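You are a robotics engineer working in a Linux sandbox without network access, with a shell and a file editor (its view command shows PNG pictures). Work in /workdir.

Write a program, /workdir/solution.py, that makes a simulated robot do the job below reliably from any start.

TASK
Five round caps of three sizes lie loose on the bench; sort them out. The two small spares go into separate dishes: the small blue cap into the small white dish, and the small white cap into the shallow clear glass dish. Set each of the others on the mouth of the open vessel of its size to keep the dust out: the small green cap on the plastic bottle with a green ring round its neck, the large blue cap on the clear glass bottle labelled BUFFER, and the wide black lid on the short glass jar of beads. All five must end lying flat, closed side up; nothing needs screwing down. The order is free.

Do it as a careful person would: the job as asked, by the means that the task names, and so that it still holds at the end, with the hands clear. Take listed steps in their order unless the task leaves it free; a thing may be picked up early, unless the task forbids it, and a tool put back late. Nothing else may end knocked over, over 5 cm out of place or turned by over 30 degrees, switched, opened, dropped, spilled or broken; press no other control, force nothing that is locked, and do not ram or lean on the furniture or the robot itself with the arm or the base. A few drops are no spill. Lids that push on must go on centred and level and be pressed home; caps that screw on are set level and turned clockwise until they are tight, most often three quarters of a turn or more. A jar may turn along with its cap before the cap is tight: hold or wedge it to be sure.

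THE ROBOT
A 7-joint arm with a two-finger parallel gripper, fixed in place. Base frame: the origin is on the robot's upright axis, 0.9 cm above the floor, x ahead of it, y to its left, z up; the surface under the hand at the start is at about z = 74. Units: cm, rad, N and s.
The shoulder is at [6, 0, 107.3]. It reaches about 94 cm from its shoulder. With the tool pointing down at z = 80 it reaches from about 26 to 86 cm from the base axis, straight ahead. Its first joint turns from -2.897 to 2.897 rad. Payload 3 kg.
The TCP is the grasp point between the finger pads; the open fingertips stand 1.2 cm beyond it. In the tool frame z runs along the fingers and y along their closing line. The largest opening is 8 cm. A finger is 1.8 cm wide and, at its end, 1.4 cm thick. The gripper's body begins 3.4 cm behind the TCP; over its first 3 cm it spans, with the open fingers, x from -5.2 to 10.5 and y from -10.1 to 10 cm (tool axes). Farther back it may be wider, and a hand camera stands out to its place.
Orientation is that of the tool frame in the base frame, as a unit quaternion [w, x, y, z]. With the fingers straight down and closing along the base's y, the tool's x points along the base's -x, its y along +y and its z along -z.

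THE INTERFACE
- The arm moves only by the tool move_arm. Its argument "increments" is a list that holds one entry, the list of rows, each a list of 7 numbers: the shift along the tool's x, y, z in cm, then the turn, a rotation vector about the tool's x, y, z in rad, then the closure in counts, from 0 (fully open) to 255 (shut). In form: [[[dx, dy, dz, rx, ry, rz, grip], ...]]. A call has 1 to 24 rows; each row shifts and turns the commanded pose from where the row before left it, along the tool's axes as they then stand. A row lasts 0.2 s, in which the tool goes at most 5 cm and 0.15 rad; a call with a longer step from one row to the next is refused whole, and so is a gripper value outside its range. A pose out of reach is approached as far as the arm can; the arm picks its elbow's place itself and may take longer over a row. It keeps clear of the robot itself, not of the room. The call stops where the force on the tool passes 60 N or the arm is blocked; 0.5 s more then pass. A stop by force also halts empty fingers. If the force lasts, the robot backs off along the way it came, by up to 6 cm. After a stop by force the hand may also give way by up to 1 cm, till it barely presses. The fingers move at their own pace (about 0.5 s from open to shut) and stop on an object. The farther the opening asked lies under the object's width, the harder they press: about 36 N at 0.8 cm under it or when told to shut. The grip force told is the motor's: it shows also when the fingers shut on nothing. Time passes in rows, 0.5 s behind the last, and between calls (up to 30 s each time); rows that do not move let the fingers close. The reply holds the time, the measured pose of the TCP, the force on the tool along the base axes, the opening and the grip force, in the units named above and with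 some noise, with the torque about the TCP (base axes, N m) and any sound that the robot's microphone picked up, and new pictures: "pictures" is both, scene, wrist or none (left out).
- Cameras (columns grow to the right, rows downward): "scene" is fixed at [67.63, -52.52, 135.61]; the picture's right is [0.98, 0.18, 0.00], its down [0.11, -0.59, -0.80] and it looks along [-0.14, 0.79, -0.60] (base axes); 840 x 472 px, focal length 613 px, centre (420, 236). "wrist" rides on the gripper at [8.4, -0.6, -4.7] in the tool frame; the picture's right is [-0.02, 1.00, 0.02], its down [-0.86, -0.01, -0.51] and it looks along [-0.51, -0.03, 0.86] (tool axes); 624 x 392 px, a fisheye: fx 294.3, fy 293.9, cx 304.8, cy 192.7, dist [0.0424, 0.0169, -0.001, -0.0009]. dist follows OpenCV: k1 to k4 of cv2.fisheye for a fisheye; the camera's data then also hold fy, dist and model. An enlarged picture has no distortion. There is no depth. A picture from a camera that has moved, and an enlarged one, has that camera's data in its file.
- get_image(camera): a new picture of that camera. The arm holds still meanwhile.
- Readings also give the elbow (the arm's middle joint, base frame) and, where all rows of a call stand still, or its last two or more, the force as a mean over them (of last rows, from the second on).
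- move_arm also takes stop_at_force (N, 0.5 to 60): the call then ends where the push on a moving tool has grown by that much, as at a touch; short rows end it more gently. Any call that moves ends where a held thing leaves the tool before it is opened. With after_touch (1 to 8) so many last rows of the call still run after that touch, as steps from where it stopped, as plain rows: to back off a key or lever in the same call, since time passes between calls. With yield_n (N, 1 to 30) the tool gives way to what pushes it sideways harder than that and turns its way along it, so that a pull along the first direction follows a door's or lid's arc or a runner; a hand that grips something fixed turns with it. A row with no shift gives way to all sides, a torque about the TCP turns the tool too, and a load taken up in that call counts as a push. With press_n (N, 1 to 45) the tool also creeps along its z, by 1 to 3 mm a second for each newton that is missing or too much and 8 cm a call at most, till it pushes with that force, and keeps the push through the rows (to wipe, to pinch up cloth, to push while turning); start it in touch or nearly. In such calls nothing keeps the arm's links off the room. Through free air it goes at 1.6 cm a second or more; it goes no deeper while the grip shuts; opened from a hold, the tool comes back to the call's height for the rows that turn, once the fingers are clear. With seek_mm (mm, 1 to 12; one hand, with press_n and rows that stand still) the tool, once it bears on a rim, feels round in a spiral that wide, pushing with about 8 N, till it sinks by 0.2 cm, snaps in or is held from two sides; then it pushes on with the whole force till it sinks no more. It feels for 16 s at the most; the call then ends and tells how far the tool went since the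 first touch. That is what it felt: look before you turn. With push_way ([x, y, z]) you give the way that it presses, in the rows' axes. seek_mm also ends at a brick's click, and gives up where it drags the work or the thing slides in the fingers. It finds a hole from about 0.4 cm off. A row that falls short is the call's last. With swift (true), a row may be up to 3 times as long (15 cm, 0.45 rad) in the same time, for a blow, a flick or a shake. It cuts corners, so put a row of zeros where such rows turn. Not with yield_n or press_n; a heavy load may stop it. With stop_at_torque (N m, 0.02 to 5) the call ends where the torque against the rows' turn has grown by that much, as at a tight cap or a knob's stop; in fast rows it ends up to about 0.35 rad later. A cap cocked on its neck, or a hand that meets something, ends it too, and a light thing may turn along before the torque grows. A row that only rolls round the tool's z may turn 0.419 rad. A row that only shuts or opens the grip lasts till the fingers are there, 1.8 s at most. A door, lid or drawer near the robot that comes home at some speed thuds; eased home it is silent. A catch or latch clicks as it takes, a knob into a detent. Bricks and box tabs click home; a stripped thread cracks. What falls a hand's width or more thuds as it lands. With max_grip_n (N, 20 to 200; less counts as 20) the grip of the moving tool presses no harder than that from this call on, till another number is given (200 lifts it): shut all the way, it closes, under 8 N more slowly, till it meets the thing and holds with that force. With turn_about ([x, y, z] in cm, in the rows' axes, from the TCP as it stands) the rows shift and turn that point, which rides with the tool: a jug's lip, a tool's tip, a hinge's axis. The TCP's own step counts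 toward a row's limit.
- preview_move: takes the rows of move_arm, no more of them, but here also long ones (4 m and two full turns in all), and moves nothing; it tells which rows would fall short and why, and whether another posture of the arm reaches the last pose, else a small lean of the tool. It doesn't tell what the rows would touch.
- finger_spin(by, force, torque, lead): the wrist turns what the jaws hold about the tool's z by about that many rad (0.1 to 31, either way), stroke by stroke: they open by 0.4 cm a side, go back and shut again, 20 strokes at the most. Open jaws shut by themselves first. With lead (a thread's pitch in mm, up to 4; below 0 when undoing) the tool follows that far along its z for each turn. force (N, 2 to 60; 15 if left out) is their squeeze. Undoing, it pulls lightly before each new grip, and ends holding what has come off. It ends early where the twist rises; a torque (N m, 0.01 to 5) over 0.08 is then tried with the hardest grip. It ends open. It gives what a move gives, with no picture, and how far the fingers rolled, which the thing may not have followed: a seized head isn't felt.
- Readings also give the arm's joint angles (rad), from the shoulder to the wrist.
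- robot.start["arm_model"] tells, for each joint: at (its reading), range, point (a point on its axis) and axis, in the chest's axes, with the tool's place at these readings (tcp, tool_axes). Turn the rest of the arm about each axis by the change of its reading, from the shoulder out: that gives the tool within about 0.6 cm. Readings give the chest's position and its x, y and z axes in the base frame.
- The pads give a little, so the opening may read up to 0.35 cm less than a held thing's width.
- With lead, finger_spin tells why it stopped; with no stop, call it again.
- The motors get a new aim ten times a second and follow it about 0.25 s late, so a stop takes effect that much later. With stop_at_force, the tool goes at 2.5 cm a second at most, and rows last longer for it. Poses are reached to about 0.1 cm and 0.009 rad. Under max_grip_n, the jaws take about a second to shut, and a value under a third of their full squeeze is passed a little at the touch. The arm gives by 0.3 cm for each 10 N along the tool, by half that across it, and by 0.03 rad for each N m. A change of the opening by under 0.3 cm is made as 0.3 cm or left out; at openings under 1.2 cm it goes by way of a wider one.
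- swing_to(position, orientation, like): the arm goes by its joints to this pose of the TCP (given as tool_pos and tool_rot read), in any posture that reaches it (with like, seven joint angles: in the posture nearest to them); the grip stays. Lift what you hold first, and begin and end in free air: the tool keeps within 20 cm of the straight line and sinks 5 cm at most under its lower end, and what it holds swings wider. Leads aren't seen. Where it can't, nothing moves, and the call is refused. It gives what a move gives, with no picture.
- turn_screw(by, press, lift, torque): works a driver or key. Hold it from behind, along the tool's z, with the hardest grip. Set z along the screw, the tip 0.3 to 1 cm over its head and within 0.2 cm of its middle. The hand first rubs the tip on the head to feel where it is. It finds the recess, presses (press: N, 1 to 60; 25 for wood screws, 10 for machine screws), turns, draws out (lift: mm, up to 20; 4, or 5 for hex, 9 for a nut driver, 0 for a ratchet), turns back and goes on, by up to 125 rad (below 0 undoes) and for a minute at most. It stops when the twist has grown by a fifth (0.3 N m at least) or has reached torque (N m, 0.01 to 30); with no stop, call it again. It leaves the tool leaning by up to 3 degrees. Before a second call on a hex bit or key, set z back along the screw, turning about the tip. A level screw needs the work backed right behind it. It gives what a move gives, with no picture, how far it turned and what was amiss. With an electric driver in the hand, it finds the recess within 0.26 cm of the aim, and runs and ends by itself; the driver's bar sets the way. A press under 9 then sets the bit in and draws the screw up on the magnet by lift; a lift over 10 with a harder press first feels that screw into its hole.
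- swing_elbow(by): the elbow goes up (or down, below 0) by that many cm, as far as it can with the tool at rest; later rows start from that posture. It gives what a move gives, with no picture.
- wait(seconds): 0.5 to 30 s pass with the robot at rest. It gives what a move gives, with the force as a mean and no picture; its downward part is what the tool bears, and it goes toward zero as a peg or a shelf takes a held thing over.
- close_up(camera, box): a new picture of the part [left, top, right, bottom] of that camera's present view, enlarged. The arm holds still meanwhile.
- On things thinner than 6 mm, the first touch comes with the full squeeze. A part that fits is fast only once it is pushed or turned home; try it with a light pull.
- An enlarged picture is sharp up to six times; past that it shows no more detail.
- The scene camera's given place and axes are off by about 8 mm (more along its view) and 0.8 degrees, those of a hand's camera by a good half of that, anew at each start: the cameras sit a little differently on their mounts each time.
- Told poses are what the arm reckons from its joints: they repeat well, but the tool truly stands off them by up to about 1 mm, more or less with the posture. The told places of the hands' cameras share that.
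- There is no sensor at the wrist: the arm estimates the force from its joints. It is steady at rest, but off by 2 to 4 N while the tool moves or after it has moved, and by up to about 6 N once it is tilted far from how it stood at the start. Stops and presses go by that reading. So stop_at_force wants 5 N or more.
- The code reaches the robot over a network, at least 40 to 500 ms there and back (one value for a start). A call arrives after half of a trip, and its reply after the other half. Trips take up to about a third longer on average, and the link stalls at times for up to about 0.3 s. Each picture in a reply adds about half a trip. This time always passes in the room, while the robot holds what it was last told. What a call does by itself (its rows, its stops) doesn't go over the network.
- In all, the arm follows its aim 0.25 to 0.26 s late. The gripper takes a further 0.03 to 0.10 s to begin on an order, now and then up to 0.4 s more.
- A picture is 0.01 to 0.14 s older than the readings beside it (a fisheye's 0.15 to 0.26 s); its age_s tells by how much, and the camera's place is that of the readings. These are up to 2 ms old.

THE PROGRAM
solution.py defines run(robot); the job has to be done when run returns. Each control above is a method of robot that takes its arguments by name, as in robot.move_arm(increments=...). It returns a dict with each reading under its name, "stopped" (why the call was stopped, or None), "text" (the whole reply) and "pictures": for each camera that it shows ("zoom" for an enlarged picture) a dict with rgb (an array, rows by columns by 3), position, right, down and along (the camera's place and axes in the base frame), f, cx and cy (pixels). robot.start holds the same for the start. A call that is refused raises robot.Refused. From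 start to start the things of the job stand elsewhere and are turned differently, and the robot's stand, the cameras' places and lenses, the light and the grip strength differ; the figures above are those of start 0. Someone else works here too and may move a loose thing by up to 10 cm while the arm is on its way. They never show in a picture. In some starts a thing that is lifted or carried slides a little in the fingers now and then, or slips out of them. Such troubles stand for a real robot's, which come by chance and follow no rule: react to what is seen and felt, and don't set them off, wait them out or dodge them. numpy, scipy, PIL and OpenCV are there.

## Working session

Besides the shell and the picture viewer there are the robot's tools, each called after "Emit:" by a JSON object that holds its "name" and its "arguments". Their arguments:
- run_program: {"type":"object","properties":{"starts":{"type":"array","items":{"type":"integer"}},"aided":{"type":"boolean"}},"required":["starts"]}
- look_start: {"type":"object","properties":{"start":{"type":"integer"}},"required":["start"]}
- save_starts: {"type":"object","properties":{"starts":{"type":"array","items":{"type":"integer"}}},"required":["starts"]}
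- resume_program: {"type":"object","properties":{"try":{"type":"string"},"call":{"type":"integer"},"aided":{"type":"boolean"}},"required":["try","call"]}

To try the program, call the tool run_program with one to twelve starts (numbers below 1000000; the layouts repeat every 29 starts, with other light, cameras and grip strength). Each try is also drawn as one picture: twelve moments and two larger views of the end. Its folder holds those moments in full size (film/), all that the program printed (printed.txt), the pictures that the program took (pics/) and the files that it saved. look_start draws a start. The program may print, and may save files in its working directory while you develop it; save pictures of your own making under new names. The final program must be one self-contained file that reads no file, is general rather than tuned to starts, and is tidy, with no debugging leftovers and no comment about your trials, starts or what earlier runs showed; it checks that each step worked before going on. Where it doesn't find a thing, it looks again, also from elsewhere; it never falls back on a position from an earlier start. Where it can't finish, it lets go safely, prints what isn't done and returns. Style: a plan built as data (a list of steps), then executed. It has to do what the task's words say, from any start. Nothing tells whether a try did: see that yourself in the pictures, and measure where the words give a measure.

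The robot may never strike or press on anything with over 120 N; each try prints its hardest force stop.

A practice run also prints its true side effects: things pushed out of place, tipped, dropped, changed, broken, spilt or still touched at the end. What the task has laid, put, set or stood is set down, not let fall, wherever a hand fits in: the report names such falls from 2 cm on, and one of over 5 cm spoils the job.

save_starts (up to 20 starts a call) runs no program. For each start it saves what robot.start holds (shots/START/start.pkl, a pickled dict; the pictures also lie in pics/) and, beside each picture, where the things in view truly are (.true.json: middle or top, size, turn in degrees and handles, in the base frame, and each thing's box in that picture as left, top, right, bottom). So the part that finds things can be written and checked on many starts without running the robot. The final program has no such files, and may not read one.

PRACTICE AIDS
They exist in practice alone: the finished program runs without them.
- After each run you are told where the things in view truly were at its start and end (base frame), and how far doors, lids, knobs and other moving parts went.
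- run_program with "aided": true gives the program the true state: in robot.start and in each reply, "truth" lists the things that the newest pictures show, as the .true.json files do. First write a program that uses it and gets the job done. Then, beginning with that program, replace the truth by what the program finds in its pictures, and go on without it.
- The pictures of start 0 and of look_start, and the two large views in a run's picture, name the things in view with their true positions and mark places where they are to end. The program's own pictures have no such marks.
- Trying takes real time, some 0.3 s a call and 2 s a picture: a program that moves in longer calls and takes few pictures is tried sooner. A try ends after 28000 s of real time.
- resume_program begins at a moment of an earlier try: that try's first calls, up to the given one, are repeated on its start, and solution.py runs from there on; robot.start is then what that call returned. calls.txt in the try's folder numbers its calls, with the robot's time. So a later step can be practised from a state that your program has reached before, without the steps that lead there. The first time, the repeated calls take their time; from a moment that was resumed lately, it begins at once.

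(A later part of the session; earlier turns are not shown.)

```bash
cd /workdir && cat parts/d_bench.py
```

```text
# ---------------------------------------------------------------- knowing the bench


class Grid:
    """A level grid over a part of the bench, on which views are laid over one another."""

    def __init__(self, area, cell):
        self.low, self.cell = area[0], cell
        self.knots = np.ceil((area[1] - self.low) / (8 * cell)).astype(int)

    def overlay(self, views, look, height):
        """The mean of the views' masks on the plane at that height, and how many views see each cell."""
        xs, ys = (self.low[i] + self.cell * (8 * np.arange(self.knots[i]) + 3.5) for i in (0, 1))
        points = np.stack(np.broadcast_arrays(xs[None], ys[:, None], height), axis=-1)
        total = count = 0
        for view in views:
            pixels = cv2.resize(view.project(points).astype(np.float32), None, fx=8, fy=8)
            total += cv2.remap(view.mask(look), pixels, None, cv2.INTER_LINEAR)
            count += cv2.remap(view.usable, pixels, None, cv2.INTER_LINEAR)
        return total / np.maximum(count, 3), count

    def band_mean(self, image, inner, outer):
        """For each cell, the image's mean over the ring between these radii."""
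        reach = int(outer / self.cell) + 2
        distance = np.hypot(*np.mgrid[-reach:reach + 1, -reach:reach + 1])
        kernel = np.minimum(outer / self.cell + 0.5 - distance, distance - inner / self.cell + 0.5).clip(0, 1)
        return cv2.filter2D(image, -1, kernel / kernel.sum(), borderType=cv2.BORDER_CONSTANT)

    def likeness(self, views, kind, height, scale):
        """For each cell, how well the views show that kind standing there on a bench of that height."""
        radius, band = kind.radius * scale, kind.band * scale
        look = "dark line" if kind.colour == "dark" and band else kind.colour
        level = kind.level + (kind.depth / 2 if kind.colour == "light" else 0)
        image, _ = self.overlay(views, look, height + level * scale)
        outside = self.band_mean(image, radius + 0.25, radius + 0.65)
        if not band:
            return self.band_mean(image, radius - 0.6, radius - 0.1) - outside
        inside = self.band_mean(image, radius - band - 0.6, radius - band - 0.2)
        return self.band_mean(image, radius - band, radius) - (inside + outside) / 2


class Bench:
    """What is known of the bench within an area: its height, the things of the job and the clutter."""

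    def __init__(self, area):
        self.area = area
        self.height, self.scale = None, 1.05
        self.things = {}
        self.stands = []         # places where things have stood, which are surely on the bench
        self.clutter = None      # distance to the other things, in cells of 1 cm (z, y, x)

    def find_height(self, views, heights):
        """Takes the height at which the views agree best on the coloured caps."""
        grid = Grid(self.area, 0.4)
        kinds = [kind for kind in KINDS.values() if kind.form == "cap" and kind.colour in ("blue", "green")]
        self.height = max(heights, key=lambda height: sum(
            grid.likeness(views, kind, height, self.scale).max() for kind in kinds))

    def candidates(self, views, kind, count=6):
        """The likeliest places of that kind, each with its likeness."""
        grid = Grid(self.area, 0.14 if kind.band else 0.25)
        sizes = self.scale * (np.linspace(0.94, 1.06, 7) if kind.band else np.ones(1))
        scores = np.array([grid.likeness(views, kind, self.height, size) for size in sizes])
        best, found = scores.max(0), []
        for _ in range(count):
            row, column = np.unravel_index(best.argmax(), best.shape)
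            size = sizes[scores[:, row, column].argmax()]
            centre = at_height(grid.low + grid.cell * np.array([column, row]), self.height + kind.level * size)
            found.append((best[row, column], Thing(kind, centre, size)))
            cv2.circle(best, (int(column), int(row)), int(2.5 / grid.cell), -1, -1)
        return found

    def identify(self, views, kind, slack):
        """The thing of that kind in the views, or None; slack widens the bounds on its height and size."""
        taken = [thing for thing in self.things.values() if kind.form != "cap" or thing.kind.form == "cap"]
        guesses = [(likeness, guess) for likeness, guess in self.candidates(views, kind) if likeness > 0.15
                   and all(np.linalg.norm(guess.centre - other.centre) > 2.5 or abs(guess.radius - other.radius) > 1.3
                           for other in taken)]
        best, best_score = None, 1.05
        for likeness, guess in guesses:
            thing, support = fit(guess, views, slack * doubts(aside=0.5, height=0.4, size=0.04))
            error = max(abs(thing.foot - self.height) / (0.8 + 0.03 * kind.level), abs(thing.scale / self.scale - 1) / 0.09)
            if error < slack and support > 0.6 / slack and likeness + support * slack > best_score:
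                best, best_score = thing, likeness + support * slack
        if best is None and kind.form == "cap" and guesses and slack == 1:
            on_edge = [replace(guess, centre=at_height(guess.centre, self.height + guess.radius), axis=heading(yaw))
                       for _, guess in guesses[:3] for yaw in np.radians(np.arange(0, 180, 30))]
            thing, support = best_fit(on_edge, views, doubts(aside=0.7, height=0.1, size=0.01, spin=0.3))
            best = thing if support > 0.6 else None
        return best

    def find(self, views, names, slack=1):
        """Looks for the named things anew; what is not seen is forgotten."""
        for name in names:
            self.things.pop(name, None)
        for name in filter(names.__contains__, KINDS):
            thing = self.identify(views, KINDS[name], slack)
            if thing:
                self.things[name] = thing

    def adjust(self, views):
        """Fits the known things and the camera's mount together, and takes the bench's height from them."""
        fits = fit_all(list(self.things.values()), views, doubts(aside=1.0, height=1.0, size=0.05),
                       (1.0, 0.7, 0.5, 0.3, 0.2, 0.12), mount_doubt=(0.4, 0.4, 0.4, 0.008, 0.008, 0.008))
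        self.things = {name: thing for name, (thing, supports) in zip(self.things, fits) if np.sort(supports)[-2] > 0.6}
        if self.things:
            self.height = np.median([thing.foot for thing in self.things.values()])
            self.scale = np.median([thing.scale for thing in self.things.values()])

    def map_clutter(self, views):
        """Whatever else stands about shows as edges on which the views agree."""
        grid, heights = Grid(self.area, 1 / 3), 0
        for level in np.arange(1, 32, 0.5):
            agreement, count = grid.overlay(views, "edge", self.height + level)
            _, labels, stats, _ = cv2.connectedComponentsWithStats(((agreement > 0.85) & (count > 5.5)).astype(np.uint8))
            heights = np.where((labels > 0) & (stats[:, cv2.CC_STAT_AREA] > 12)[labels], level, heights)
        heights = ndimage.maximum_filter(heights, 3)[::3, ::3]
        places = grid.low + np.stack(np.indices(heights.shape)[::-1], axis=-1)
        for thing in self.things.values():
            heights[apart(places, thing.centre) < max(column[2] for column in thing.columns()) + 2.5] = 0
        flare = -4.5 * np.hypot(*np.mgrid[-3:4, -3:4])      # a flask is wider at its foot than at its rim
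        heights = ndimage.grey_dilation(heights, structure=flare)
        heights[0, 0] = 1
        self.clutter = ndimage.distance_transform_edt(np.arange(45)[:, None, None] >= heights)

    def gap_to_clutter(self, points):
        cells = (points - at_height(self.area[0], self.height))[..., ::-1]
        return ndimage.map_coordinates(self.clutter, np.moveaxis(cells, -1, 0), order=1, mode="nearest") - 0.5

    def gap_to_things(self, points, but=()):
        """Distance from each point to the nearest thing of the job."""
        nearest = np.full(points.shape[:-1], 20.0)
        for name, thing in self.things.items():
            for x, y, radius, top in thing.columns() if name not in but else ():
                aside, above = np.hypot(points[..., 0] - x, points[..., 1] - y) - radius, points[..., 2] - top
                outside = np.hypot(np.maximum(aside, 0), np.maximum(above, 0))
                nearest = np.minimum(nearest, outside + np.minimum(np.maximum(aside, above), 0))
        return nearest

    def free_spots(self, model, but, count=4):
        """Places on the bench, within easy reach, with the most room round them."""
        rim = cv2.convexHull(np.array(self.stands)[:, :2].astype(np.float32))
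        spots = np.array([(x, y, self.height) for x in np.arange(*self.area[:, 0], 2.0) for y in np.arange(*self.area[:, 1], 2.0)
                          if cv2.pointPolygonTest(rim, (float(x), float(y)), False) >= 0])
        low, high = (np.minimum(self.gap_to_things(spots + level * UP, but), self.gap_to_clutter(spots + level * UP))
                     for level in (0.5, 12))
        scores = 3 * np.minimum(low, 9) + np.minimum(high, 18) - 0.2 * np.abs(model.polar(spots)[1] - 58)
        chosen = []
        for _ in range(count):
            chosen.append(spots[scores.argmax()])
            scores[apart(spots, chosen[-1]) < 7] = -np.inf
        return chosen
```

```bash
cd /workdir && cat parts/e_job.py; cat dev/tail.py dev/x2.py dev/ed.py dev/load.py dev/logs.py dev/mont.py
```

```text
# ---------------------------------------------------------------- the job

YAWS = np.radians(np.arange(0, 360, 6))
TILTS = np.radians(np.arange(-15, 51, 5))
BOWL_TILT = np.radians(21)          # a steeper hand could not bring a cap close to the bowl's floor
TURNING_TILTS = np.radians([52, 30, 5, -15, -32])
LOOK_BACK = 6.0                     # from this far back, the camera looks down past the fingers
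JAW_ROOM = 1.4                      # how much wider than a cap the jaws open
ROOMY, TIGHT = 1.0, 0.2             # marks of attitudes, roughly their gap to the nearest thing
SEAT_TRIES = [np.zeros(3), *0.1 * heading(np.arange(6) * np.pi / 3), *0.2 * heading(np.arange(10) * np.pi / 5), np.zeros(3)]

# Viewpoints: bearing off the middle of the work, distance from the shoulder, the hand's roll, its tilt.
FIRST_LOOKS = [(bearing, 46, -np.pi, 0.45) for bearing in np.linspace(-0.6, 0.6, 5)]
MORE_LOOKS = ([(bearing, 70, -np.pi, 0.7) for bearing in np.linspace(0.52, -0.52, 6)]
              + [(bearing, 57, -np.pi, 0.6) for bearing in np.linspace(-0.62, 0.62, 6)]
              + [(0.3, 55, -1.6, 0.3), (0.15, 56, 0.0, 0.5), (-0.15, 60, 0.0, 0.0), (-0.3, 55, 1.5, 0.3)])


def grip_point(cap, bite, yaw, tilt):
    """Where the TCP goes so that the fingers reach that far down the cap's side."""
    tip = np.maximum(cap.half_height - bite - 1.2 * np.abs(np.sin(tilt)), 0.3 - cap.half_height)
    return cap.centre + np.multiply.outer(tip + finger_drop(tilt), UP) - 0.5 * np.sin(tilt)[..., None] * heading(yaw)


def bite_for(home):
    """The fingers do not fit into the bowl, so its cap is held by the very top."""
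    return 0.65 if home.kind.form == "bowl" else 1.4


def on_mouth(cap, home):
    """The cap as it stands, level, with its lower edge at the height of the mouth."""
    return replace(cap, centre=at_height(home.centre, home.mouth + cap.depth / 2), axis=UP)


class Job:
    """Carries out the steps of the plan; a step that does not work out raises Trouble."""

    def __init__(self, robot):
        self.arm = Arm(robot)
        self.model = self.arm.model
        self.eye = Eye(robot, self.arm)
        self.start_height = self.arm.position[2]
        scene = robot.start["pictures"]["scene"]
        drop = self.start_height - 33 - scene["position"][2]
        self.bearing = self.model.polar(scene["position"] + np.multiply(scene["along"], drop / scene["along"][2]))[0]
        corners = [self.model.point_at(self.bearing + bearing, distance, 0)[:2]
                   for bearing in np.linspace(-1.1, 1.1, 9) for distance in (25, 104)]
        self.bench = Bench(np.array([np.min(corners, 0), np.max(corners, 0)]))
        self.placed = {}        # cap: home, for the caps that are set down there
        self.grip = None        # the held cap's name, the cap, and the tool's pose when it was measured
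        self.stale = True       # whether things may stand otherwise than when last surveyed

    @property
    def travel_height(self):
        if self.bench.height is None:
            return self.start_height
        return self.bench.height + self.bench.scale * max(kind.top for kind in KINDS.values()) + 6.5

    @property
    def held(self):
        """The cap in the fingers, where it is now."""
        return self.grip and self.grip[1].carried(self.grip[2], self.arm.pose)

    @property
    def level_tilt(self):
        """The tilt at which the held cap is level."""
        x, _, z = self.held.axis @ self.arm.axes
        return wrap(2 * np.arctan2(x, -z)) / 2

    def tool_for(self, centre, yaw, tilt):
        """Where the TCP is when the held cap's middle is there."""
        return centre - tool_axes(yaw, tilt) @ ((self.held.centre - self.arm.position) @ self.arm.axes)

    # ------------------------------------------------------------ looking

    def tour(self, looks, height, swing=0.0):
        """Pictures from those of the viewpoints that are in reach."""
        self.arm.rise_to(self.travel_height)
        views = []
        for bearing, distance, roll, tilt in looks:
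            bearing += self.bearing + swing
            route = self.arm.route(self.model.point_at(bearing, distance, height), bearing + np.pi - roll, tilt)
            if self.arm.can_follow(route):
                self.arm.follow(route)
                views.append(self.eye.look(self.held))
        if len(views) < 2:
            raise Trouble("the viewpoints are out of reach")
        return views

    def find_bench(self):
        """Finds the bench's height and the camera's true place by the coloured caps; gives the views."""
        bench, views = self.bench, [self.eye.look()]
        caps = [name for name, kind in KINDS.items() if kind.form == "cap"]
        for swing in (0.0, 0.45, -0.45):
            views += self.tour(FIRST_LOOKS, self.start_height - 2, swing)
            bench.find_height(views, self.start_height - np.arange(20, 52))
            bench.find(views, [name for name in caps if KINDS[name].colour in ("blue", "green")], slack=3)
            if bench.things:
                bench.adjust(views)
            if len(bench.things) >= 2:
                bearings = [self.model.polar(thing.centre)[0] for thing in bench.things.values()]
                self.bearing = (self.bearing + np.mean(bearings)) / 2
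                views += self.tour(MORE_LOOKS, self.travel_height + 6)
                bench.adjust(views)
                bench.find(views, caps, slack=2)
                bench.adjust(views)
                return views
            bench.height = None
        raise Trouble("no caps are to be seen")

    def survey(self):
        """Finds all that is not yet done with; what does not show is looked for from other places too."""
        bench = self.bench
        names = [name for name in KINDS if name not in (*self.placed, *self.placed.values(), self.grip and self.grip[0])]
        first_time = bench.height is None
        views = self.find_bench() if first_time else self.tour(FIRST_LOOKS + MORE_LOOKS, self.travel_height + 6)
        bench.find(views, names)
        missing = [name for name in names if name not in bench.things]
        if missing:
            views = self.tour(FIRST_LOOKS + MORE_LOOKS, self.travel_height + 3, swing=0.1)
            bench.find(views, missing)
        elif first_time:
            bench.adjust(views)
        bench.stands += [thing.centre for thing in bench.things.values()]
        bench.map_clutter(views)
        self.stale = False

    def known(self, name):
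        if name not in self.bench.things:
            raise Trouble(f"the {name} is not to be found")
        return self.bench.things[name]

    def pinpoint(self, name, views):
        """Adds a close view of the thing to the views, and measures it by them."""
        guess = self.known(name)
        views.append(self.eye.close_up(guess, self.held))
        doubt = doubts(aside=0.5, height=0.15, size=0.03, spin=0.2)
        guess, support = best_fit(round_about(guess, 0.7), views[:1], doubt)
        thing, supports = fit_all([guess], views, doubt, (0.4, 0.2, 0.12))[0]
        in_sight = find_edges(views[-1], thing, 0.12).sought > 30
        if support < 0.5 or (in_sight and supports[-1] < 0.25):
            raise Trouble(f"the {name} is no longer where it was seen")
        self.bench.things[name] = thing
        return thing

    def check_vessels(self):
        """Makes sure that the open vessels in sight stand where the hand's way was planned for."""
        view = self.eye.look(self.held)
        for name, thing in self.bench.things.items():
            if (thing.kind.form == "vessel" and name not in self.placed.values() and apart(thing.centre, view.position) < 22
                    and find_edges(view, thing, 0.6).sought > 60 and fit(thing, [view], doubts(0.5, 0.3))[1] < 0.3):
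                raise Trouble(f"the {name} is no longer where it was seen")

    def check_grip(self):
        """Measures how the cap sits in the fingers now."""
        name, cap = self.grip[0], self.held
        views = [self.eye.close_up(cap)]
        if abs(self.arm.width - 2 * cap.radius) > 0.7:
            raise Trouble(f"the {name} is not in the fingers")
        seen, support = fit(cap, views, doubts(aside=0.1, height=0.1), (0.2, 0.12))
        if support < 0.85 or np.linalg.norm(seen.centre - cap.centre) > 0.15:
            turned = [replace(cap, axis=turn(angle * self.arm.axes[:, 1]) @ cap.axis) for angle in (0, 0.3, -0.3, 0.6, -0.6)]
            slid, slid_support = best_fit(turned, views, doubts(aside=0.5, height=0.5, lean=0.2, spin=0.2))
            if slid_support > support:
                seen, support = slid, slid_support
        if support > 0.55:
            self.grip = name, seen, self.arm.pose

    # ------------------------------------------------------------ choosing the hand's attitude

    def marks(self, tool_at, tilts, opening, but):
        """For each tilt and yaw, how good that attitude is at the place tool_at(yaw, tilt); -inf if out of reach."""
        tilts, yaws = (grid.ravel() for grid in np.meshgrid(tilts, YAWS, indexing="ij"))
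        low = tool_at(yaws, tilts)
        high = low * (1, 1, 0) + self.travel_height * UP
        room, joints = self.model.solve(low, yaws, tilts)
        for positions in (high, high - LOOK_BACK * heading(yaws)):
            room = np.minimum(room, self.model.solve(positions, yaws, tilts)[0])
        marks, reached = np.full(len(yaws), -np.inf), room > 0.08
        hand = low[reached, None] + hand_points(opening) @ tool_axes(yaws[reached], tilts[reached]).transpose(0, 2, 1)
        forearm = np.linspace(joints[reached, 4], joints[reached, 3], 6, axis=1)
        things, clutter = (np.minimum(gap(hand).min(1), gap(forearm).min(1) - 8) for gap in (
            lambda points: self.bench.gap_to_things(points, but), self.bench.gap_to_clutter))
        gap = np.minimum.reduce([things, np.maximum(clutter, 0.5 + 0.2 * clutter), forearm[..., 2].min(1) - 7 - self.bench.height])
        marks[reached] = np.minimum(gap, 1.4) + 0.04 * np.minimum(gap, 6) + 0.5 * (np.minimum(room[reached], 0.5) - 0.5)
        return marks.reshape(-1, len(YAWS))

    def go_over(self, tool_at, tilt, marks):
        """Travels to where the camera looks down on the place, in the best yaw that the arm accepts."""
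        self.arm.rise_to(self.travel_height)
        for index in np.argsort(-marks)[:min(12, (marks > TIGHT).sum())]:
            yaw = YAWS[index]
            low, axes = tool_at(yaw, tilt), tool_axes(yaw, tilt)
            high = at_height(low, self.travel_height)
            route = self.arm.route(high - LOOK_BACK * heading(yaw), yaw, tilt)
            if self.arm.can_follow(route + glide((high, axes), (low, axes), 3.0)):
                self.arm.follow(route)
                self.check_vessels()
                return yaw
        raise Trouble("no attitude of the hand reaches there")

    def come_down(self, goal):
        """From the place of the look, goes over the goal and down to it."""
        self.arm.line(at_height(goal, self.arm.position[2]))
        self.arm.lower_to(goal)

    def choose_grip(self, name, home_name):
        """The tilt for taking the cap, the marks of the yaws, and whether this grip will do for its home."""
        cap, home = self.known(name), self.known(home_name)
        bite, opening = bite_for(home), 2 * cap.radius + JAW_ROOM
        taking = self.marks(partial(grip_point, cap, bite), TILTS, opening, [name])
        if cap.lean > 0.8:
            taking[:, np.abs(heading(YAWS) @ cap.axis) < np.cos(0.08)] = -np.inf
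            best = (taking.max(1) + 2 * np.abs(TILTS - 0.35)).argmax()
            return TILTS[best], taking[best], False
        seated = on_mouth(cap, home).changed(-home.kind.sink * np.eye(7)[2])
        putting = self.marks(partial(grip_point, seated, bite), TILTS, opening, [name, home_name])
        if home.kind.form == "bowl" and putting[TILTS < BOWL_TILT].max() > TIGHT:
            putting[TILTS > BOWL_TILT] = -np.inf
        both = np.minimum(taking.max(1), putting.max(1))
        direct = both.max() > min(ROOMY, taking.max() - 0.3, putting.max() - 0.3)
        if min(taking.max(), putting.max()) < TIGHT:
            raise Trouble("there is no room or reach for the hand")
        best = ((both if direct else taking.max(1)) - 0.5 * np.abs(TILTS)).argmax()
        return TILTS[best], taking[best], direct

    # ------------------------------------------------------------ handling

    def grasp(self, name, bite, yaw, tilt):
        """Lowers the open fingers round the cap and shuts them."""
        cap = self.known(name)
        self.arm.home_in(grip_point(cap, bite, yaw, tilt))
        self.arm.set_opening(0)
        if abs(self.arm.width - 2 * cap.radius) > 0.45:
            self.arm.set_opening(2 * cap.radius + JAW_ROOM)
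            raise Trouble(f"the fingers did not close on the {name}")
        self.grip = name, self.bench.things.pop(name), self.arm.pose
        self.arm.line(self.arm.position + 2 * UP, step=0.7)

    def let_go(self, room=JAW_ROOM):
        """Opens the fingers by that much, and again as long as the cap is seen to cling to one of them."""
        name, cap = self.grip[0], self.held
        self.grip, self.bench.things[name] = None, cap
        closing_line = self.arm.axes[:, 1]
        for _ in range(3):
            self.arm.set_opening(self.arm.width + room)
            play = self.arm.width / 2 - cap.radius
            guesses = [replace(cap, centre=cap.centre + side * play * closing_line) for side in (0, -1, 1)]
            seen, support = best_fit(guesses, [self.eye.close_up(cap)], doubts(aside=0.3, height=0.2, lean=0.1))
            if support < 0.6 or abs((seen.centre - self.arm.position) @ closing_line) < play - 0.1:
                break

    def set_on_bench(self):
        """Lowers the held cap till the bench bears it, and lets go."""
        self.arm.lower_to(self.arm.position - (self.held.centre[2] - self.held.half_height - self.bench.height - 0.6) * UP)
        if not self.arm.feel_down(1.6):
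            raise Trouble("the bench is not felt under the cap")
        self.arm.line(self.arm.position + 0.3 * UP)
        name, cap = self.grip[0], self.held
        self.let_go()
        settled = replace(cap, axis=UP if cap.lean < 1.3 else heading(self.arm.yaw_and_tilt[0]))
        self.bench.things[name] = replace(settled, centre=at_height(cap.centre, self.bench.height + settled.half_height))

    def lay_aside(self):
        """Lays the held cap on a free spot, from where it can be taken in any way."""
        name, cap = self.grip[0], self.held
        tilt, opening = np.clip(self.level_tilt, TILTS[0], TILTS[-1]), 2 * cap.radius + JAW_ROOM
        options = []
        for spot in self.bench.free_spots(self.model, [name]):
            tool_at = partial(self.tool_for, spot + cap.radius * UP)
            marks = self.marks(tool_at, [tilt, *TURNING_TILTS], opening, [name])
            options.append((min(marks[0].max(), max(marks[1:].min(0).max(), ROOMY)), tool_at, marks[0]))
< truncated lines 273-314 >
...           cap, bite, views = self.known(name), bite_for(self.known(home)) if direct else 1.4, []
            yaw = self.go_over(partial(grip_point, cap, bite), tilt, marks)
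            self.arm.set_opening(2 * cap.radius + JAW_ROOM)
            cap = self.pinpoint(name, views)
            open_side_up = cap.lean < 0.8 and hollowness(views[0], cap) > HOLLOW
            if open_side_up and self.turn_over(name):
                continue
            self.come_down(grip_point(cap, bite, yaw, tilt) + (cap.half_height + 3) * UP)
            self.pinpoint(name, views)
            self.grasp(name, bite, yaw, tilt)
            self.check_grip()
            if direct and not open_side_up:
                return
            self.lay_aside()
        raise Trouble(f"the {name} could not be taken the right way up")

    def put(self, name, home_name):
        """Carries the held cap to its home, sets it down and draws the hand up."""
        home, views = self.known(home_name), []
        tilt = self.level_tilt
        tool_at = partial(self.tool_for, on_mouth(self.held, home).centre - home.kind.sink * UP)
        yaw = self.go_over(tool_at, tilt, self.marks(tool_at, [tilt], self.arm.width + JAW_ROOM, [home_name])[0])
        home = self.pinpoint(home_name, views)
        self.come_down(self.tool_for(on_mouth(self.held, home).centre, yaw, tilt) + 4 * UP)
        home = self.pinpoint(home_name, views)
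        sink = home.kind.sink * home.scale
        for shift in SEAT_TRIES:
            self.arm.line(at_height(self.arm.position, self.tool_for(on_mouth(self.held, home).centre, yaw, tilt)[2] + 1.5))
            self.check_grip()
            if abs(self.level_tilt - tilt) > 0.03:
                tilt = self.level_tilt
                self.arm.line(self.tool_for(on_mouth(self.held, home).centre, yaw, tilt) + 1.5 * UP, tool_axes(yaw, tilt))
            rim = self.arm.position + on_mouth(self.held, home).centre - self.held.centre + shift
            if home.kind.form == "bowl":
                self.arm.home_in(at_height(rim, home.mouth + 0.2 + finger_drop(tilt)))
                break
            self.arm.home_in(rim + 0.45 * UP)
            if not self.arm.feel_down(sink + 1.5):
                raise Trouble(f"the {home_name} is not felt under the {name}")
            if rim[2] - self.arm.position[2] > sink / 2:
                break
        self.let_go(0.55 if home.kind.form == "dish" else JAW_ROOM)
        self.placed[name] = home_name
        self.arm.line(self.arm.position + 4 * UP, step=0.7)
        self.arm.rise_to(self.travel_height)
        self.arm.line(self.arm.position - LOOK_BACK * heading(yaw))

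    def confirm(self, name, home_name):
        """Makes sure that the cap lies in or on its home, flat and closed side up."""
        home = self.known(home_name)
        cap = on_mouth(self.known(name), home).changed(-home.kind.sink * home.scale * np.eye(7)[2])
        if apart(cap.centre, self.arm.position) > LOOK_BACK + 2:
            bearing, distance = self.model.polar(cap.centre)
            self.arm.rise_to(self.travel_height)
            self.arm.follow(self.arm.route(self.model.point_at(bearing, np.clip(distance - 9, 44, 80), self.travel_height + 2),
                                           bearing, np.interp(distance, (50, 85), (0.3, 0.8))))
        view = self.eye.close_up(cap)
        seen, support = best_fit(round_about(cap, 0.8, 1.7), [view], doubts(aside=0.6, height=0.2, lean=0.08))
        if support < 0.5 or apart(seen.centre, cap.centre) > 2.6 or abs(seen.centre[2] - cap.centre[2]) > 1.8:
            del self.placed[name]
            raise Trouble(f"the {name} is not seen at the {home_name}")
        if seen.lean > 0.25 or hollowness(view, seen) > HOLLOW:
            del self.placed[name]
            raise Trouble(f"the {name} does not lie flat with its closed side up")

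    def withdraw(self):
        """Brings the hand up and back, clear of everything."""
        self.arm.rise_to(self.travel_height)
        bearing, _ = self.model.polar(self.arm.position)
        self.arm.follow(self.arm.route(self.model.point_at(bearing, 48, self.travel_height + 8), self.arm.yaw_and_tilt[0], 0.0))

    def recover(self):
        """After a trouble: frees the hand, laying a cap that it still holds on the bench."""
        self.stale = True
        self.arm.rest(1.0)
        if self.grip and self.arm.width < 1.0:
            self.grip = None
        self.arm.rise_to(self.travel_height)
        if self.grip:
            self.survey()
            self.lay_aside()
        self.arm.rise_to(self.travel_height)
        self.arm.set_opening(FULL_OPENING)


# ---------------------------------------------------------------- the plan

GOALS = [("small blue cap", "white dish"), ("small white cap", "glass dish"), ("black lid", "bead jar"),
         ("large blue cap", "buffer bottle"), ("small green cap", "plastic bottle")]
MOST_ATTEMPTS = 5


def steps_for(goal):
    return [("take", goal), ("put", goal), ("confirm", goal)]


def make_plan():
    """The steps, each the name of a method of Job with its arguments."""
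    sorting = [step for goal in GOALS for step in steps_for(goal)]
    review = [("confirm", goal) for goal in reversed(GOALS[:-1])]
    return [("survey", ())] + sorting + review + [("withdraw", ())]


def run(robot):
    job, plan, failures = Job(robot), make_plan(), Counter()
    while plan:
        action, goal = plan.pop(0)
        try:
            getattr(job, action)(*goal)
        except (Trouble, robot.Refused) as trouble:
            print(f"Step '{' '.join((action, *goal[:1]))}' failed: {trouble}")
            failures[goal] += 1
            again = failures[goal] < MOST_ATTEMPTS
            if goal:
                plan = [("recover", ())] + again * steps_for(goal) + [step for step in plan if step[1] != goal]
            else:
                plan = [(action, ())] + plan if again else []
    undone = [f"the {cap} is not on or in the {home}" for cap, home in GOALS if cap not in job.placed]
    print("Not done: " + "; ".join(undone) if undone else "All five caps are sorted.")


# ======== development wrapper
import pickle as _pk, contextlib as _cl, time as _tm, traceback as _tb
_N=dict(zip(('green','blue','large','white','lid','dish','petri','sample','buffer','jar'),KINDS));_n={v:k for k,v in _N.items()}
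_T={};_LOG=[];_S={}
def _name(things,T):
    caps=[t for t in things if t['name']=='bottle cap']
    for t in things:
        n=t['name']
        if 'size' not in t: continue
        if n=='bottle cap':
            if len(caps)==3: n=['blue','white','green'][[id(c) for c in caps].index(id(t))]
            else:
                j=_S.get('job');P={k:np.array(T[k]['centre']) for k in('blue','white','green') if k in T}
                if j and j.grip and _n[j.grip[0]] in P:P[_n[j.grip[0]]]=j.arm.position
                if not P:continue
                n=min(P,key=lambda k:np.linalg.norm(P[k]-t['centre']))
        n={'weighing dish':'dish','petri dish':'petri','sample bottle':'sample','cap':'large','lab bottle':'buffer','jar lid':'lid','bead jar':'jar'}.get(n,n)
        if n not in _N: n+=str(np.round(t['centre'][:2]))
        if n in T and np.linalg.norm(np.array(T[n]['centre'])-t['centre'])>.6 and abs(T[n]['centre'][2]-t['centre'][2])<.2 and not(_S.get('job') and _S['job'].grip and _n[_S['job'].grip[0]]==n):print('   TRUTH MOVED',n,T[n]['centre'],t['centre'],t['tilt'])
        T[n]=t
def _err(name,t):
    o=f'{_n[name]} {t.centre} s={t.scale:.3f} lean={np.degrees(t.lean):.1f}'
    if _n[name] in _T:
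        u=_T[_n[name]];o+=f" err {t.centre[:2]-u['centre'][:2]} z {(t.centre[2]-u['centre'][2]) if t.kind.form=='cap' else t.mouth-u['foot_top_z'][1]:.2f} tilt {u['tilt']}"
    return o
class _Robot:
    def __init__(s,r):s.r=r;s.start=r.start;s.Refused=r.Refused;s.last=r.start;s.keep(r.start);s.n=0
    def keep(s,r):
        if 'tool_pos' in r:s.last=r
        _name(r.get('truth') or [],_T)
        for c,P in (r.get('pictures') or {}).items():
            P=dict(P);P['rgb']=cv2.imencode('.png',P['rgb'])[1];j=_S.get('job')
            _LOG.append(dict(tag=_S.get('tag','start'),cam=c,pic=P,T=dict(_T),tool=tool_frame(s.last),width=s.last['width'],mount=j.eye.mount.copy() if j else np.zeros(6)))
    def __getattr__(s,k):
        def f(**a):
            r=getattr(s.r,k)(**a);s.keep(r);s.n+=1
            if k=='preview_move' and 'fall short' in r['text']:print('   PREVIEW',r['text'][:200])
            if r.get('stopped'):print('   STOP',r['stopped'][:110],r['tool_pos'],r['ft_force'],r['width'])
            return r
        return f
def _trace(name,after=None):
    f=getattr(Job,name)
    def g(self,*a,**k):
        old=_S.get('tag');_S['tag']=name+' '+' '.join(_n[x] for x in a if isinstance(x,str));_S['job']=self
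        if after is None:print(_S['tag'],'| t=%.0f call %d pic %d'%(self.arm.reply['clock'],self.arm.robot.n,len(_LOG)),flush=True)
        try:r=f(self,*a,**k)
        finally:_S['tag']=old
        if after:print('  ',name,after(self,a,r),flush=True)
        return r
    setattr(Job,name,g)
for _k in('take','put','confirm','recover','lay_aside','turn_over','withdraw','grasp'):_trace(_k)
_trace('survey',lambda j,a,r:f"mount {j.eye.mount[:3]} {np.degrees(j.eye.mount[3:])} bench {j.bench.height:.2f} scale {j.bench.scale:.3f} missing {[n for n in KINDS if n not in j.bench.things]}\n      "+'\n      '.join(_err(n,t) for n,t in j.bench.things.items()))
_trace('pinpoint',lambda j,a,r:_err(a[0],r)+f' sup {np.array([find_edges(v,r,.12).support(r) for v in a[1]])} pic {len(_LOG)-1}'+(f' hollow {hollowness(a[1][-1],r):.2f}' if r.kind.form=='cap' else ''))
_trace('check_grip',lambda j,a,r:_err(j.grip[0],j.held)+f' local {(j.held.centre-j.arm.position)@j.arm.axes} level {np.degrees(j.level_tilt):.1f} w {j.arm.width} sup {_S.get("sup"):.2f} pic {len(_LOG)-1}')
_trace('choose_grip',lambda j,a,r:f'tilt {np.degrees(r[0]):.0f} mark {r[1].max():.2f} direct {r[2]}')
_trace('go_over',lambda j,a,r:f'roll {j.model.roll(j.model.polar(j.arm.position)[0],r):.2f} tilt {np.degrees(a[1]):.0f} mark {a[2].max():.2f}')
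_trace('let_go',lambda j,a,r:f'at {j.arm.position}')
_fd=Arm.feel_down
def _feel(s,d):
    z=s.position[2];r=_fd(s,d);print('   feel',r,'%.2f'%(z-s.position[2]-.45));return r
Arm.feel_down=_feel
_fit=fit
def fit(*a,**k):
    r=_fit(*a,**k);_S['sup']=r[1];return r
_bf=best_fit
def best_fit(g,v,d):
    r=_bf(g,v,d)
    if _S['tag'].startswith(('confirm','check_grip','let_go')):print('   best_fit',r[0].centre-g[0].centre,'lean %.1f sup %.2f hollow %.2f'%(np.degrees(r[0].lean),r[1],hollowness(v[0],r[0])))
    return r
_run=run
def run(robot):
    np.set_printoptions(precision=2,suppress=True,linewidth=200)
    with open('out.txt','w') as f,_cl.redirect_stdout(f):
        try:_run(_Robot(robot))
        except Exception:_tb.print_exc(file=f)
        finally:_pk.dump(_LOG,open('log.pkl','wb'))
    L=open('out.txt').read().splitlines()
    print('\n'.join([l[:150] for l in L if l.startswith('Step')][:6]+L[-1:]))

def _flip(self,name,home):
    for _ in range(2):
        if self.turn_over(name):break
        tilt, marks, direct = self.choose_grip(name, home)
        cap=self.known(name);views=[]
        yaw = self.go_over(partial(grip_point, cap, 1.4), tilt, marks)
        self.arm.set_opening(2 * cap.radius + JAW_ROOM)
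        cap = self.pinpoint(name, views)
        self.come_down(grip_point(cap, 1.4, yaw, tilt) + (cap.half_height + 3) * UP)
        self.grasp(name, 1.4, yaw, tilt);self.lay_aside()
    self.arm.rise_to(self.travel_height);self.arm.line(self.arm.position-12*heading(self.arm.yaw_and_tilt[0]),tool_axes(self.arm.yaw_and_tilt[0],.2))
    self.pinpoint(name,[])
Job.flip=lambda s,i:_flip(s,*GOALS[i])
def _run(robot):
    job=Job(robot);job.survey()
    for i in range(5):
        try:job.flip(i)
        except Trouble as e:print('Step flip',i,e);job.recover()
_sob=Job.set_on_bench
def _s(self):
    _sob(self);self.arm.robot.get_image(camera='scene');print('  ',{k:(v['centre'],v['tilt']) for k,v in _T.items() if v['tilt']})
Job.set_on_bench=_s
def sub(f,*prs):
    f='/workdir/'+f;s=open(f).read()
    for a,b in zip(prs[::2],prs[1::2]):
        assert s.count(a)==1,(f,a,s.count(a))
        s=s.replace(a,b)
    open(f,'w').write(s)
import os
os.environ['OMP_NUM_THREADS']='1';os.environ['OPENBLAS_NUM_THREADS']='1'
for f in ('a_head','b_arm','c_see','d_bench','e_job'):exec(open(f'/workdir/parts/{f}.py').read())
from logs import *
import time,sys
np.set_printoptions(precision=2,suppress=True,linewidth=200)
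N=dict(zip(('green','blue','large','white','lid','dish','petri','sample','buffer','jar'),KINDS))
def mkview(e,mount,margin=.6):
    v=View(e['pic'],e['tool'][1],mount if e['cam']!='scene' else np.zeros(6));p,R=e['tool'];j=e['width']/2;m=margin
    if e['cam']!='scene':
        for s in(-1,1):
            v.hide(p+box_points((-.9-m,.9+m),(s*(j-m),s*(j+1.4+m)),(1.2+m,-.9),9)@R.T)
            v.hide(p+np.vstack([box_points((-.9-m,.9+m),(s*(j-m),s*(j+1.4+m)),(-.5,-.9),9),box_points((-1.1-m,1.1+m),(s*(j+1-m),s*(j+2.7+m)),(-2.5,-3.5),9)])@R.T)
    return v
def truething(T,n):
    k=KINDS[N[n]];s=T['sample']['size'][2]/14.8
    return Thing(k,np.r_[T[n]['centre'][:2],T[n]['foot_top_z'][0]+k.level*s],s)
def draw(v,t,reach=.12,w=None,size=400):
    im=v.rgb[...,::-1].astype(np.uint8).copy();e=find_edges(v,t,reach);m=e.misses(t)
    c=v.project(t.centre);h=(w or t.radius*1.6)*v.pixels_per_cm(t.centre);k=size/2/h
    M=np.array([[k,0,size/2-k*c[0]],[0,k,size/2-k*c[1]]]);im=cv2.warpAffine(im,M,(size,size),flags=cv2.INTER_CUBIC)
    f=lambda p:tuple(int(x) for x in np.round((M@np.r_[p,1])*16).clip(-1e6,1e6))
    P=v.project(t.edge_points())
    for p in P[::5]:cv2.circle(im,f(p),6,(0,255,255),-1,cv2.LINE_AA,4)
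    for p,n,d in zip(e.pixels,e.normals,m):cv2.circle(im,f(p),24,(0,0,255),-1,cv2.LINE_AA,4)
    cv2.putText(im,'%.2f'%support(e,t),(5,20),0,.6,(0,255,255),2)
    return im
import pickle,cv2,glob,numpy as np
from mont import mont
def loadlog(d):
    L=pickle.load(open(glob.glob(f'/workdir/runs/{d}/log.pkl')[-1],'rb'))
    for e in L:e['pic']['rgb']=cv2.imdecode(e['pic']['rgb'],1)
    return L
def bgr(e,t=None):
    i=e['pic']['rgb'][...,::-1].copy();cv2.putText(i,t or e['tag'],(5,20),0,.7,(0,255,255),2);return i
import sys,cv2,numpy as np
def mont(ims,cols,scale=1):
    h=max(i.shape[0] for i in ims);w=max(i.shape[1] for i in ims)
    rows=(len(ims)+cols-1)//cols
    o=np.zeros((rows*h,cols*w,3),np.uint8)
    for k,i in enumerate(ims):
        if i.ndim==2:i=np.dstack([i]*3)
        o[k//cols*h:k//cols*h+i.shape[0],k%cols*w:k%cols*w+i.shape[1]]=i
    if scale!=1:o=cv2.resize(o,None,fx=scale,fy=scale,interpolation=cv2.INTER_AREA if scale<1 else cv2.INTER_CUBIC)
    return o
if __name__=='__main__':
    out=sys.argv[1];cols=int(sys.argv[2]);sc=float(sys.argv[3])
    ims=[]
    for f in sys.argv[4:]:
        i=cv2.imread(f);cv2.putText(i,f[-40:],(5,15),0,0.5,(0,255,255),1);ims.append(i)
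    cv2.imwrite(out,mont(ims,cols,sc))
```

```bash
cd /workdir && sed -n 262,322p parts/e_job.py; ls runs/012_start3 runs/012_start3/pics | head -120; cat runs/012_start3/out.txt | cut -c1-220 | sed -n 1,140p
```

```text
        self.bench.things[name] = replace(settled, centre=at_height(cap.centre, self.bench.height + settled.half_height))

    def lay_aside(self):
        """Lays the held cap on a free spot, from where it can be taken in any way."""
        name, cap = self.grip[0], self.held
        tilt, opening = np.clip(self.level_tilt, TILTS[0], TILTS[-1]), 2 * cap.radius + JAW_ROOM
        options = []
        for spot in self.bench.free_spots(self.model, [name]):
            tool_at = partial(self.tool_for, spot + cap.radius * UP)
            marks = self.marks(tool_at, [tilt, *TURNING_TILTS], opening, [name])
            options.append((min(marks[0].max(), max(marks[1:].min(0).max(), ROOMY)), tool_at, marks[0]))
        _, tool_at, marks = max(options, key=lambda option: option[0])
        yaw = self.go_over(tool_at, tilt, marks)
        self.come_down(tool_at(yaw, tilt) + 2 * UP)
        self.check_grip()
        self.set_on_bench()

    def turn_over(self, name):
        """Rights a cap that lies open side up by two quarter turns; tells whether there was room for that."""
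        cap, steep = self.known(name), TURNING_TILTS[0]
        tool_at = partial(grip_point, cap, cap.radius)
        marks = self.marks(tool_at, TURNING_TILTS, 2 * cap.radius + JAW_ROOM, [name]).min(0)
        if marks.max() < ROOMY:
            return False
        yaw = self.go_over(tool_at, steep, marks)
        self.arm.set_opening(2 * cap.radius + JAW_ROOM)
        cap = self.pinpoint(name, [])
        self.come_down(grip_point(cap, cap.radius, yaw, steep) + UP)
        for _ in range(2):
            self.arm.line(grip_point(self.known(name), cap.radius, yaw, steep) + UP, tool_axes(yaw, steep))
            self.grasp(name, cap.radius, yaw, steep)
            self.arm.line(self.arm.position + UP, tool_axes(yaw, self.lowest_tilt(yaw)))
            self.set_on_bench()
        return True

    def lowest_tilt(self, yaw):
        """How far the hand can tilt toward its camera and still set the held cap on the bench."""
        for tilt in np.radians(np.arange(-38, 0)):
            axes = tool_axes(yaw, tilt)
            cap = self.held.carried(self.arm.pose, (np.zeros(3), axes))
            if (hand_points(0) @ axes[2]).min() > cap.centre[2] - cap.half_height + 0.2:
                break
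        return tilt

    # ------------------------------------------------------------ the steps

    def take(self, name, home):
        """Picks the cap up, closed side up and in a grip that will do for its home."""
        for _ in range(5):
            if self.stale:
                self.survey()
            tilt, marks, direct = self.choose_grip(name, home)
            cap, bite, views = self.known(name), bite_for(self.known(home)) if direct else 1.4, []
            yaw = self.go_over(partial(grip_point, cap, bite), tilt, marks)
            self.arm.set_opening(2 * cap.radius + JAW_ROOM)
            cap = self.pinpoint(name, views)
            open_side_up = cap.lean < 0.8 and hollowness(views[0], cap) > HOLLOW
            if open_side_up and self.turn_over(name):
                continue
            self.come_down(grip_point(cap, bite, yaw, tilt) + (cap.half_height + 3) * UP)
            self.pinpoint(name, views)
runs/012_start3:
calls.txt
film
film.png
log.pkl
out.txt
pics
printed.txt
solution.py

runs/012_start3/pics:
000_scene.json
000_scene.png
000_wrist.json
000_wrist.png
002_wrist.json
002_wrist.png
009_wrist.json
009_wrist.png
013_wrist.json
013_wrist.png
018_wrist.json
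018_wrist.png
023_wrist.json
023_wrist.png
027_wrist.json
027_wrist.png
032_wrist.json
032_wrist.png
037_wrist.json
037_wrist.png
042_wrist.json
042_wrist.png
047_wrist.json
047_wrist.png
051_wrist.json
051_wrist.png
056_wrist.json
056_wrist.png
061_wrist.json
061_wrist.png
066_wrist.json
066_wrist.png
070_wrist.json
070_wrist.png
075_wrist.json
075_wrist.png
080_wrist.json
080_wrist.png
084_wrist.json
084_wrist.png
090_wrist.json
090_wrist.png
096_wrist.json
096_wrist.png
101_wrist.json
101_wrist.png
106_wrist.json
106_wrist.png
111_wrist.json
111_wrist.png
115_zoom.json
115_zoom.png
130_wrist.json
130_wrist.png
136_zoom.json
136_zoom.png
143_zoom.json
143_zoom.png
144_scene.json
144_scene.png
150_wrist.json
150_wrist.png
153_zoom.json
153_zoom.png
167_wrist.json
167_wrist.png
173_zoom.json
173_zoom.png
179_zoom.json
179_zoom.png
180_scene.json
180_scene.png
184_zoom.json
184_zoom.png
189_wrist.json
189_wrist.png
192_zoom.json
192_zoom.png
206_wrist.json
206_wrist.png
211_zoom.json
211_zoom.png
218_zoom.json
218_zoom.png
221_zoom.json
221_zoom.png
224_zoom.json
224_zoom.png
225_scene.json
225_scene.png
230_wrist.json
230_wrist.png
233_zoom.json
233_zoom.png
241_wrist.json
241_wrist.png
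244_zoom.json
244_zoom.png
260_wrist.json
260_wrist.png
263_zoom.json
263_zoom.png
277_wrist.json
277_wrist.png
282_zoom.json
282_zoom.png
288_zoom.json
288_zoom.png
289_scene.json
   survey mount [-0.    0.16 -0.05] [ 0.04 -0.32 -0.27] bench 74.74 scale 0.997 missing []
      green [31.76 55.1  75.59] s=0.953 lean=0.0 err [-0.04 -0.  ] z 0.19 tilt 0
      blue [47.64 34.88 75.57] s=0.972 lean=0.0 err [-0.06 -0.02] z 0.17 tilt 0
      large [36.58 46.02 76.01] s=0.984 lean=0.0 err [-0.02 -0.08] z 0.11 tilt 0
      white [25.76 61.34 75.51] s=0.995 lean=0.0 err [-0.04 -0.06] z 0.11 tilt 0
      lid [49.31 47.51 75.44] s=0.985 lean=0.0 err [-0.09  0.01] z 0.04 tilt 0
      dish [62.82 32.43 76.79] s=1.002 lean=0.0 err [-0.08 -0.07] z -0.01 tilt 0
      petri [22.49 72.21 75.97] s=1.032 lean=0.0 err [-0.01 -0.09] z 0.02 tilt 0
      sample [38.9  71.49 87.97] s=1.008 lean=0.0 err [ 0.   -0.11] z 0.02 tilt 0
      buffer [47.44 58.45 87.47] s=0.999 lean=0.0 err [-0.06 -0.05] z 0.01 tilt 0
      jar [56.88 41.58 81.98] s=0.999 lean=0.0 err [-0.12 -0.02] z 0.03 tilt 0
turn_over blue | t=113 call 89 pic 24
   choose_grip tilt 0 mark 1.54 direct True
   go_over roll 0.63 tilt 0 mark 1.54
   pinpoint blue [47.65 34.91 75.57] s=0.977 lean=0.0 err [-0.05  0.01] z 0.17 tilt 0 sup [0.94] pic 25 hollow 0.31
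grasp blue | t=153 call 99 pic 26
lay_aside  | t=160 call 103 pic 26
   go_over roll -0.28 tilt 0 mark 1.53
   best_fit [-0.18 -0.18  0.08] lean 1.9 sup 1.00 hollow 1.63
   check_grip blue [46.51 36.87 78.53] s=0.977 lean=1.9 err [-0.19 -0.23] z 0.13 tilt 1 local [0.22 0.06 0.69] level 0.5 w 3.23 sup 1.00 pic 27
   STOP stopped in row 6: the force on the tool changed by as much as was asked; the commanded pose now lies on the ro [46.65, 37.06, 76.31] [-0.1, 0.1, 1.4] 3.23
   feel True 0.03
   best_fit [ 0.13 -0.01 -0.37] lean 0.7 sup 0.91 hollow 0.54
   let_go at [46.64 37.06 76.63]
   {'marker[99. 41.]': ([98.6, 41.2, 75.4], 90)}
turn_over blue | t=190 call 120 pic 30
   choose_grip tilt 0 mark 1.54 direct True
   go_over roll 0.87 tilt 0 mark 1.54
   pinpoint blue [46.77 37.05 75.47] s=0.978 lean=0.0 err [-0.03  0.05] z 0.07 tilt 0 sup [0.9] pic 31 hollow 0.28
grasp blue | t=215 call 131 pic 32
lay_aside  | t=222 call 135 pic 32
   go_over roll 0.87 tilt -0 mark 1.53
   best_fit [-0.14  0.07  0.11] lean 0.3 sup 1.00 hollow 1.00
   check_grip blue [46.43 37.14 78.5 ] s=0.978 lean=0.3 err [-0.17  0.04] z 0.10 tilt 0 local [0.17 0.06 0.7 ] level 0.3 w 3.23 sup 1.00 pic 33
   STOP stopped in row 7: the force on the tool changed by as much as was asked; the commanded pose now lies on the ro [46.65, 37.07, 76.24] [0.3, 0.5, 1.6] 3.23
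   feel True 0.09
   best_fit [ 0.01  0.01 -0.19] lean 0.8 sup 0.96 hollow 0.85
   let_go at [46.59 37.01 76.52]
   {'marker[99. 41.]': ([98.6, 41.2, 75.4], 90)}
   pinpoint blue [46.6  37.08 75.49] s=0.998 lean=0.0 err [-0.   -0.02] z 0.09 tilt 0 sup [0.89] pic 36 hollow 0.37
turn_over white | t=258 call 156 pic 37
   choose_grip tilt 0 mark 1.56 direct True
   go_over roll -0.29 tilt 0 mark 1.56
   pinpoint white [25.74 61.33 75.53] s=1.012 lean=0.0 err [-0.06 -0.07] z 0.13 tilt 0 sup [0.94] pic 38 hollow 0.24
grasp white | t=282 call 166 pic 39
lay_aside  | t=288 call 170 pic 39
   go_over roll -1.59 tilt -0 mark 1.55
   best_fit [-0.1  -0.09 -0.06] lean 0.8 sup 0.92 hollow 1.14
   check_grip white [26.5  60.94 78.36] s=1.012 lean=0.8 err [-0.1  -0.06] z -0.04 tilt 0 local [-0.11  0.06  0.73] level -0.0 w 3.27 sup 0.92 pic 40
   STOP stopped in row 7: the force on the tool changed by as much as was asked; the commanded pose now lies on the ro [26.66, 61.03, 76.2] [0.2, 0.6, 1.0] 3.27
   feel True 0.19
   TRUTH MOVED white [26.6, 61.0, 75.8] [26.5, 60.4, 75.9] 7
   best_fit [-0.26 -0.62  0.08] lean 4.9 sup 0.67 hollow 0.43
   TRUTH MOVED white [26.5, 60.4, 75.9] [26.3, 59.7, 75.9] 7
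   best_fit [-0.45 -1.31  0.05] lean 4.8 sup 0.77 hollow 0.47
   TRUTH MOVED white [26.3, 59.7, 75.9] [26.2, 59.0, 75.9] 6
   best_fit [-0.53 -1.96  0.09] lean 6.2 sup 0.79 hollow 0.74
   let_go at [26.62 60.94 76.5 ]
   {'white': ([26.2, 59.0, 75.9], 6), 'marker[99. 41.]': ([98.6, 41.2, 75.4], 90)}
turn_over white | t=327 call 193 pic 45
   choose_grip tilt 0 mark 1.55 direct True
   TRUTH MOVED white [26.1, 59.1, 95.4] [23.8, 66.8, 95.5] 5
   go_over roll -0.39 tilt 0 mark 1.55
   TRUTH MOVED white [23.8, 66.8, 95.5] [25.2, 66.9, 95.5] 5
Step flip 1 the small white cap is no longer where it was seen
recover  | t=343 call 201 pic 47
   TRUTH MOVED white [25.2, 66.9, 95.5] [23.6, 66.8, 95.5] 5
turn_over lid | t=347 call 203 pic 47
   choose_grip tilt 0 mark 1.46 direct True
   TRUTH MOVED green [31.8, 55.1, 75.4] [46.6, 37.1, 75.4] 0
   go_over roll 1.37 tilt 0 mark 1.46
   TRUTH MOVED blue [55.6, 45.9, 95.4] [55.1, 45.2, 95.4] 4
   pinpoint lid [49.35 47.55 75.44] s=0.992 lean=0.0 err [-0.05  0.05] z 0.04 tilt 0 sup [1.] pic 48 hollow 0.64
   TRUTH MOVED blue [55.1, 45.2, 95.4] [50.3, 48.7, 95.4] 3
grasp lid | t=372 call 214 pic 49
   TRUTH MOVED lid [49.4, 47.5, 75.4] [49.0, 47.0, 75.4] 0
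Step flip 2 the fingers did not close on the black lid
recover  | t=384 call 218 pic 49
   TRUTH MOVED green [46.6, 37.1, 75.4] [46.9, 35.7, 75.4] 0
turn_over large | t=390 call 221 pic 49
   choose_grip tilt 0 mark 1.58 direct True
   TRUTH MOVED blue [59.2, 60.0, 75.4] [46.9, 35.7, 75.4] 0
   TRUTH MOVED green [46.9, 35.7, 75.4] [31.8, 55.1, 75.4] 0
   go_over roll -0.15 tilt 0 mark 1.58
   pinpoint large [36.54 45.99 76.01] s=0.994 lean=0.0 err [-0.06 -0.11] z 0.11 tilt 0 sup [0.83] pic 50 hollow 0.31
grasp large | t=413 call 231 pic 51
lay_aside  | t=420 call 235 pic 51
   go_over roll 0.67 tilt -0 mark 1.61
   best_fit [-0.03  0.15 -0.06] lean 0.7 sup 0.96 hollow 0.70
   check_grip large [38.56 45.16 78.8 ] s=0.994 lean=0.7 err [-0.14  0.06] z 0.00 tilt 1 local [0.   0.08 1.12] level 0.2 w 4.36 sup 0.96 pic 52
   STOP stopped in row 7: the force on the tool changed by as much as was asked; the commanded pose now lies on the ro [38.6, 45.08, 77.04] [0.1, 0.3, 1.1] 4.36
   feel True 0.16
   best_fit [ 0.03  0.06 -0.24] lean 0.1 sup 0.91 hollow 0.49
   let_go at [38.63 45.13 77.34]
   {'white': ([59.2, 60.0, 75.4], 180), 'lid': ([9.7, 17.1, 5.3], 180), 'marker[99. 41.]': ([98.6, 41.2, 75.4], 90)}
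turn_over large | t=450 call 252 pic 55
   choose_grip tilt 0 mark 1.57 direct True
   go_over roll -0.28 tilt 0 mark 1.57
   pinpoint large [38.73 45.26 75.94] s=0.997 lean=0.0 err [-0.07 -0.04] z 0.04 tilt 0 sup [0.83] pic 56 hollow 0.32
grasp large | t=475 call 263 pic 57
lay_aside  | t=482 call 267 pic 57
   go_over roll 0.67 tilt -0 mark 1.61
   check_grip large [38.59 45.12 78.91] s=0.997 lean=0.4 err [-0.11  0.02] z 0.01 tilt 0 local [-0.    0.05  1.06] level -0.1 w 4.32 sup 0.89 pic 58
   STOP stopped in row 7: the force on the tool changed by as much as was asked; the commanded pose now lies on the ro [38.57, 45.08, 77.03] [-0.3, 0.3, 1.7] 4.32
   feel True 0.14
   best_fit [-0.28  0.13 -0.27] lean 0.3 sup 1.00 hollow 0.58
   let_go at [38.56 45.06 77.29]
   {'white': ([59.2, 60.0, 75.4], 180), 'lid': ([9.7, 17.1, 5.3], 180), 'marker[99. 41.]': ([98.6, 41.2, 75.4], 90)}
   pinpoint large [38.33 45.25 75.95] s=0.999 lean=0.0 err [-0.07  0.05] z 0.05 tilt 0 sup [0.84] pic 61 hollow 0.37
turn_over green | t=519 call 288 pic 62
   go_over roll -2.58 tilt 52 mark 1.05
   pinpoint green [31.77 55.07 75.6 ] s=0.958 lean=0.0 err [-0.03 -0.03] z 0.20 tilt 0 sup [0.88] pic 63 hollow 0.38
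grasp green | t=549 call 300 pic 64
   STOP stopped in row 6: the force on the tool changed by as much as was asked; the commanded pose now lies on the ro [31.43, 54.82, 77.06] [-0.1, -0.1, 0.7] 3.23
   feel True 0.08
   best_fit [-0.5   0.68  0.04] lean 81.7 sup 0.21 hollow 0.77
   let_go at [31.47 54.83 77.38]
   {'white': ([59.2, 60.0, 75.4], 180), 'green': ([33.3, 55.0, 75.4], 180), 'lid': ([9.7, 17.1, 5.3], 180), 'marker[99. 41.]': ([98.6, 41.2, 75.4], 90)}
grasp green | t=571 call 313 pic 66
Step flip 4 the fingers did not close on the small green cap
recover  | t=578 call 317 pic 66
```

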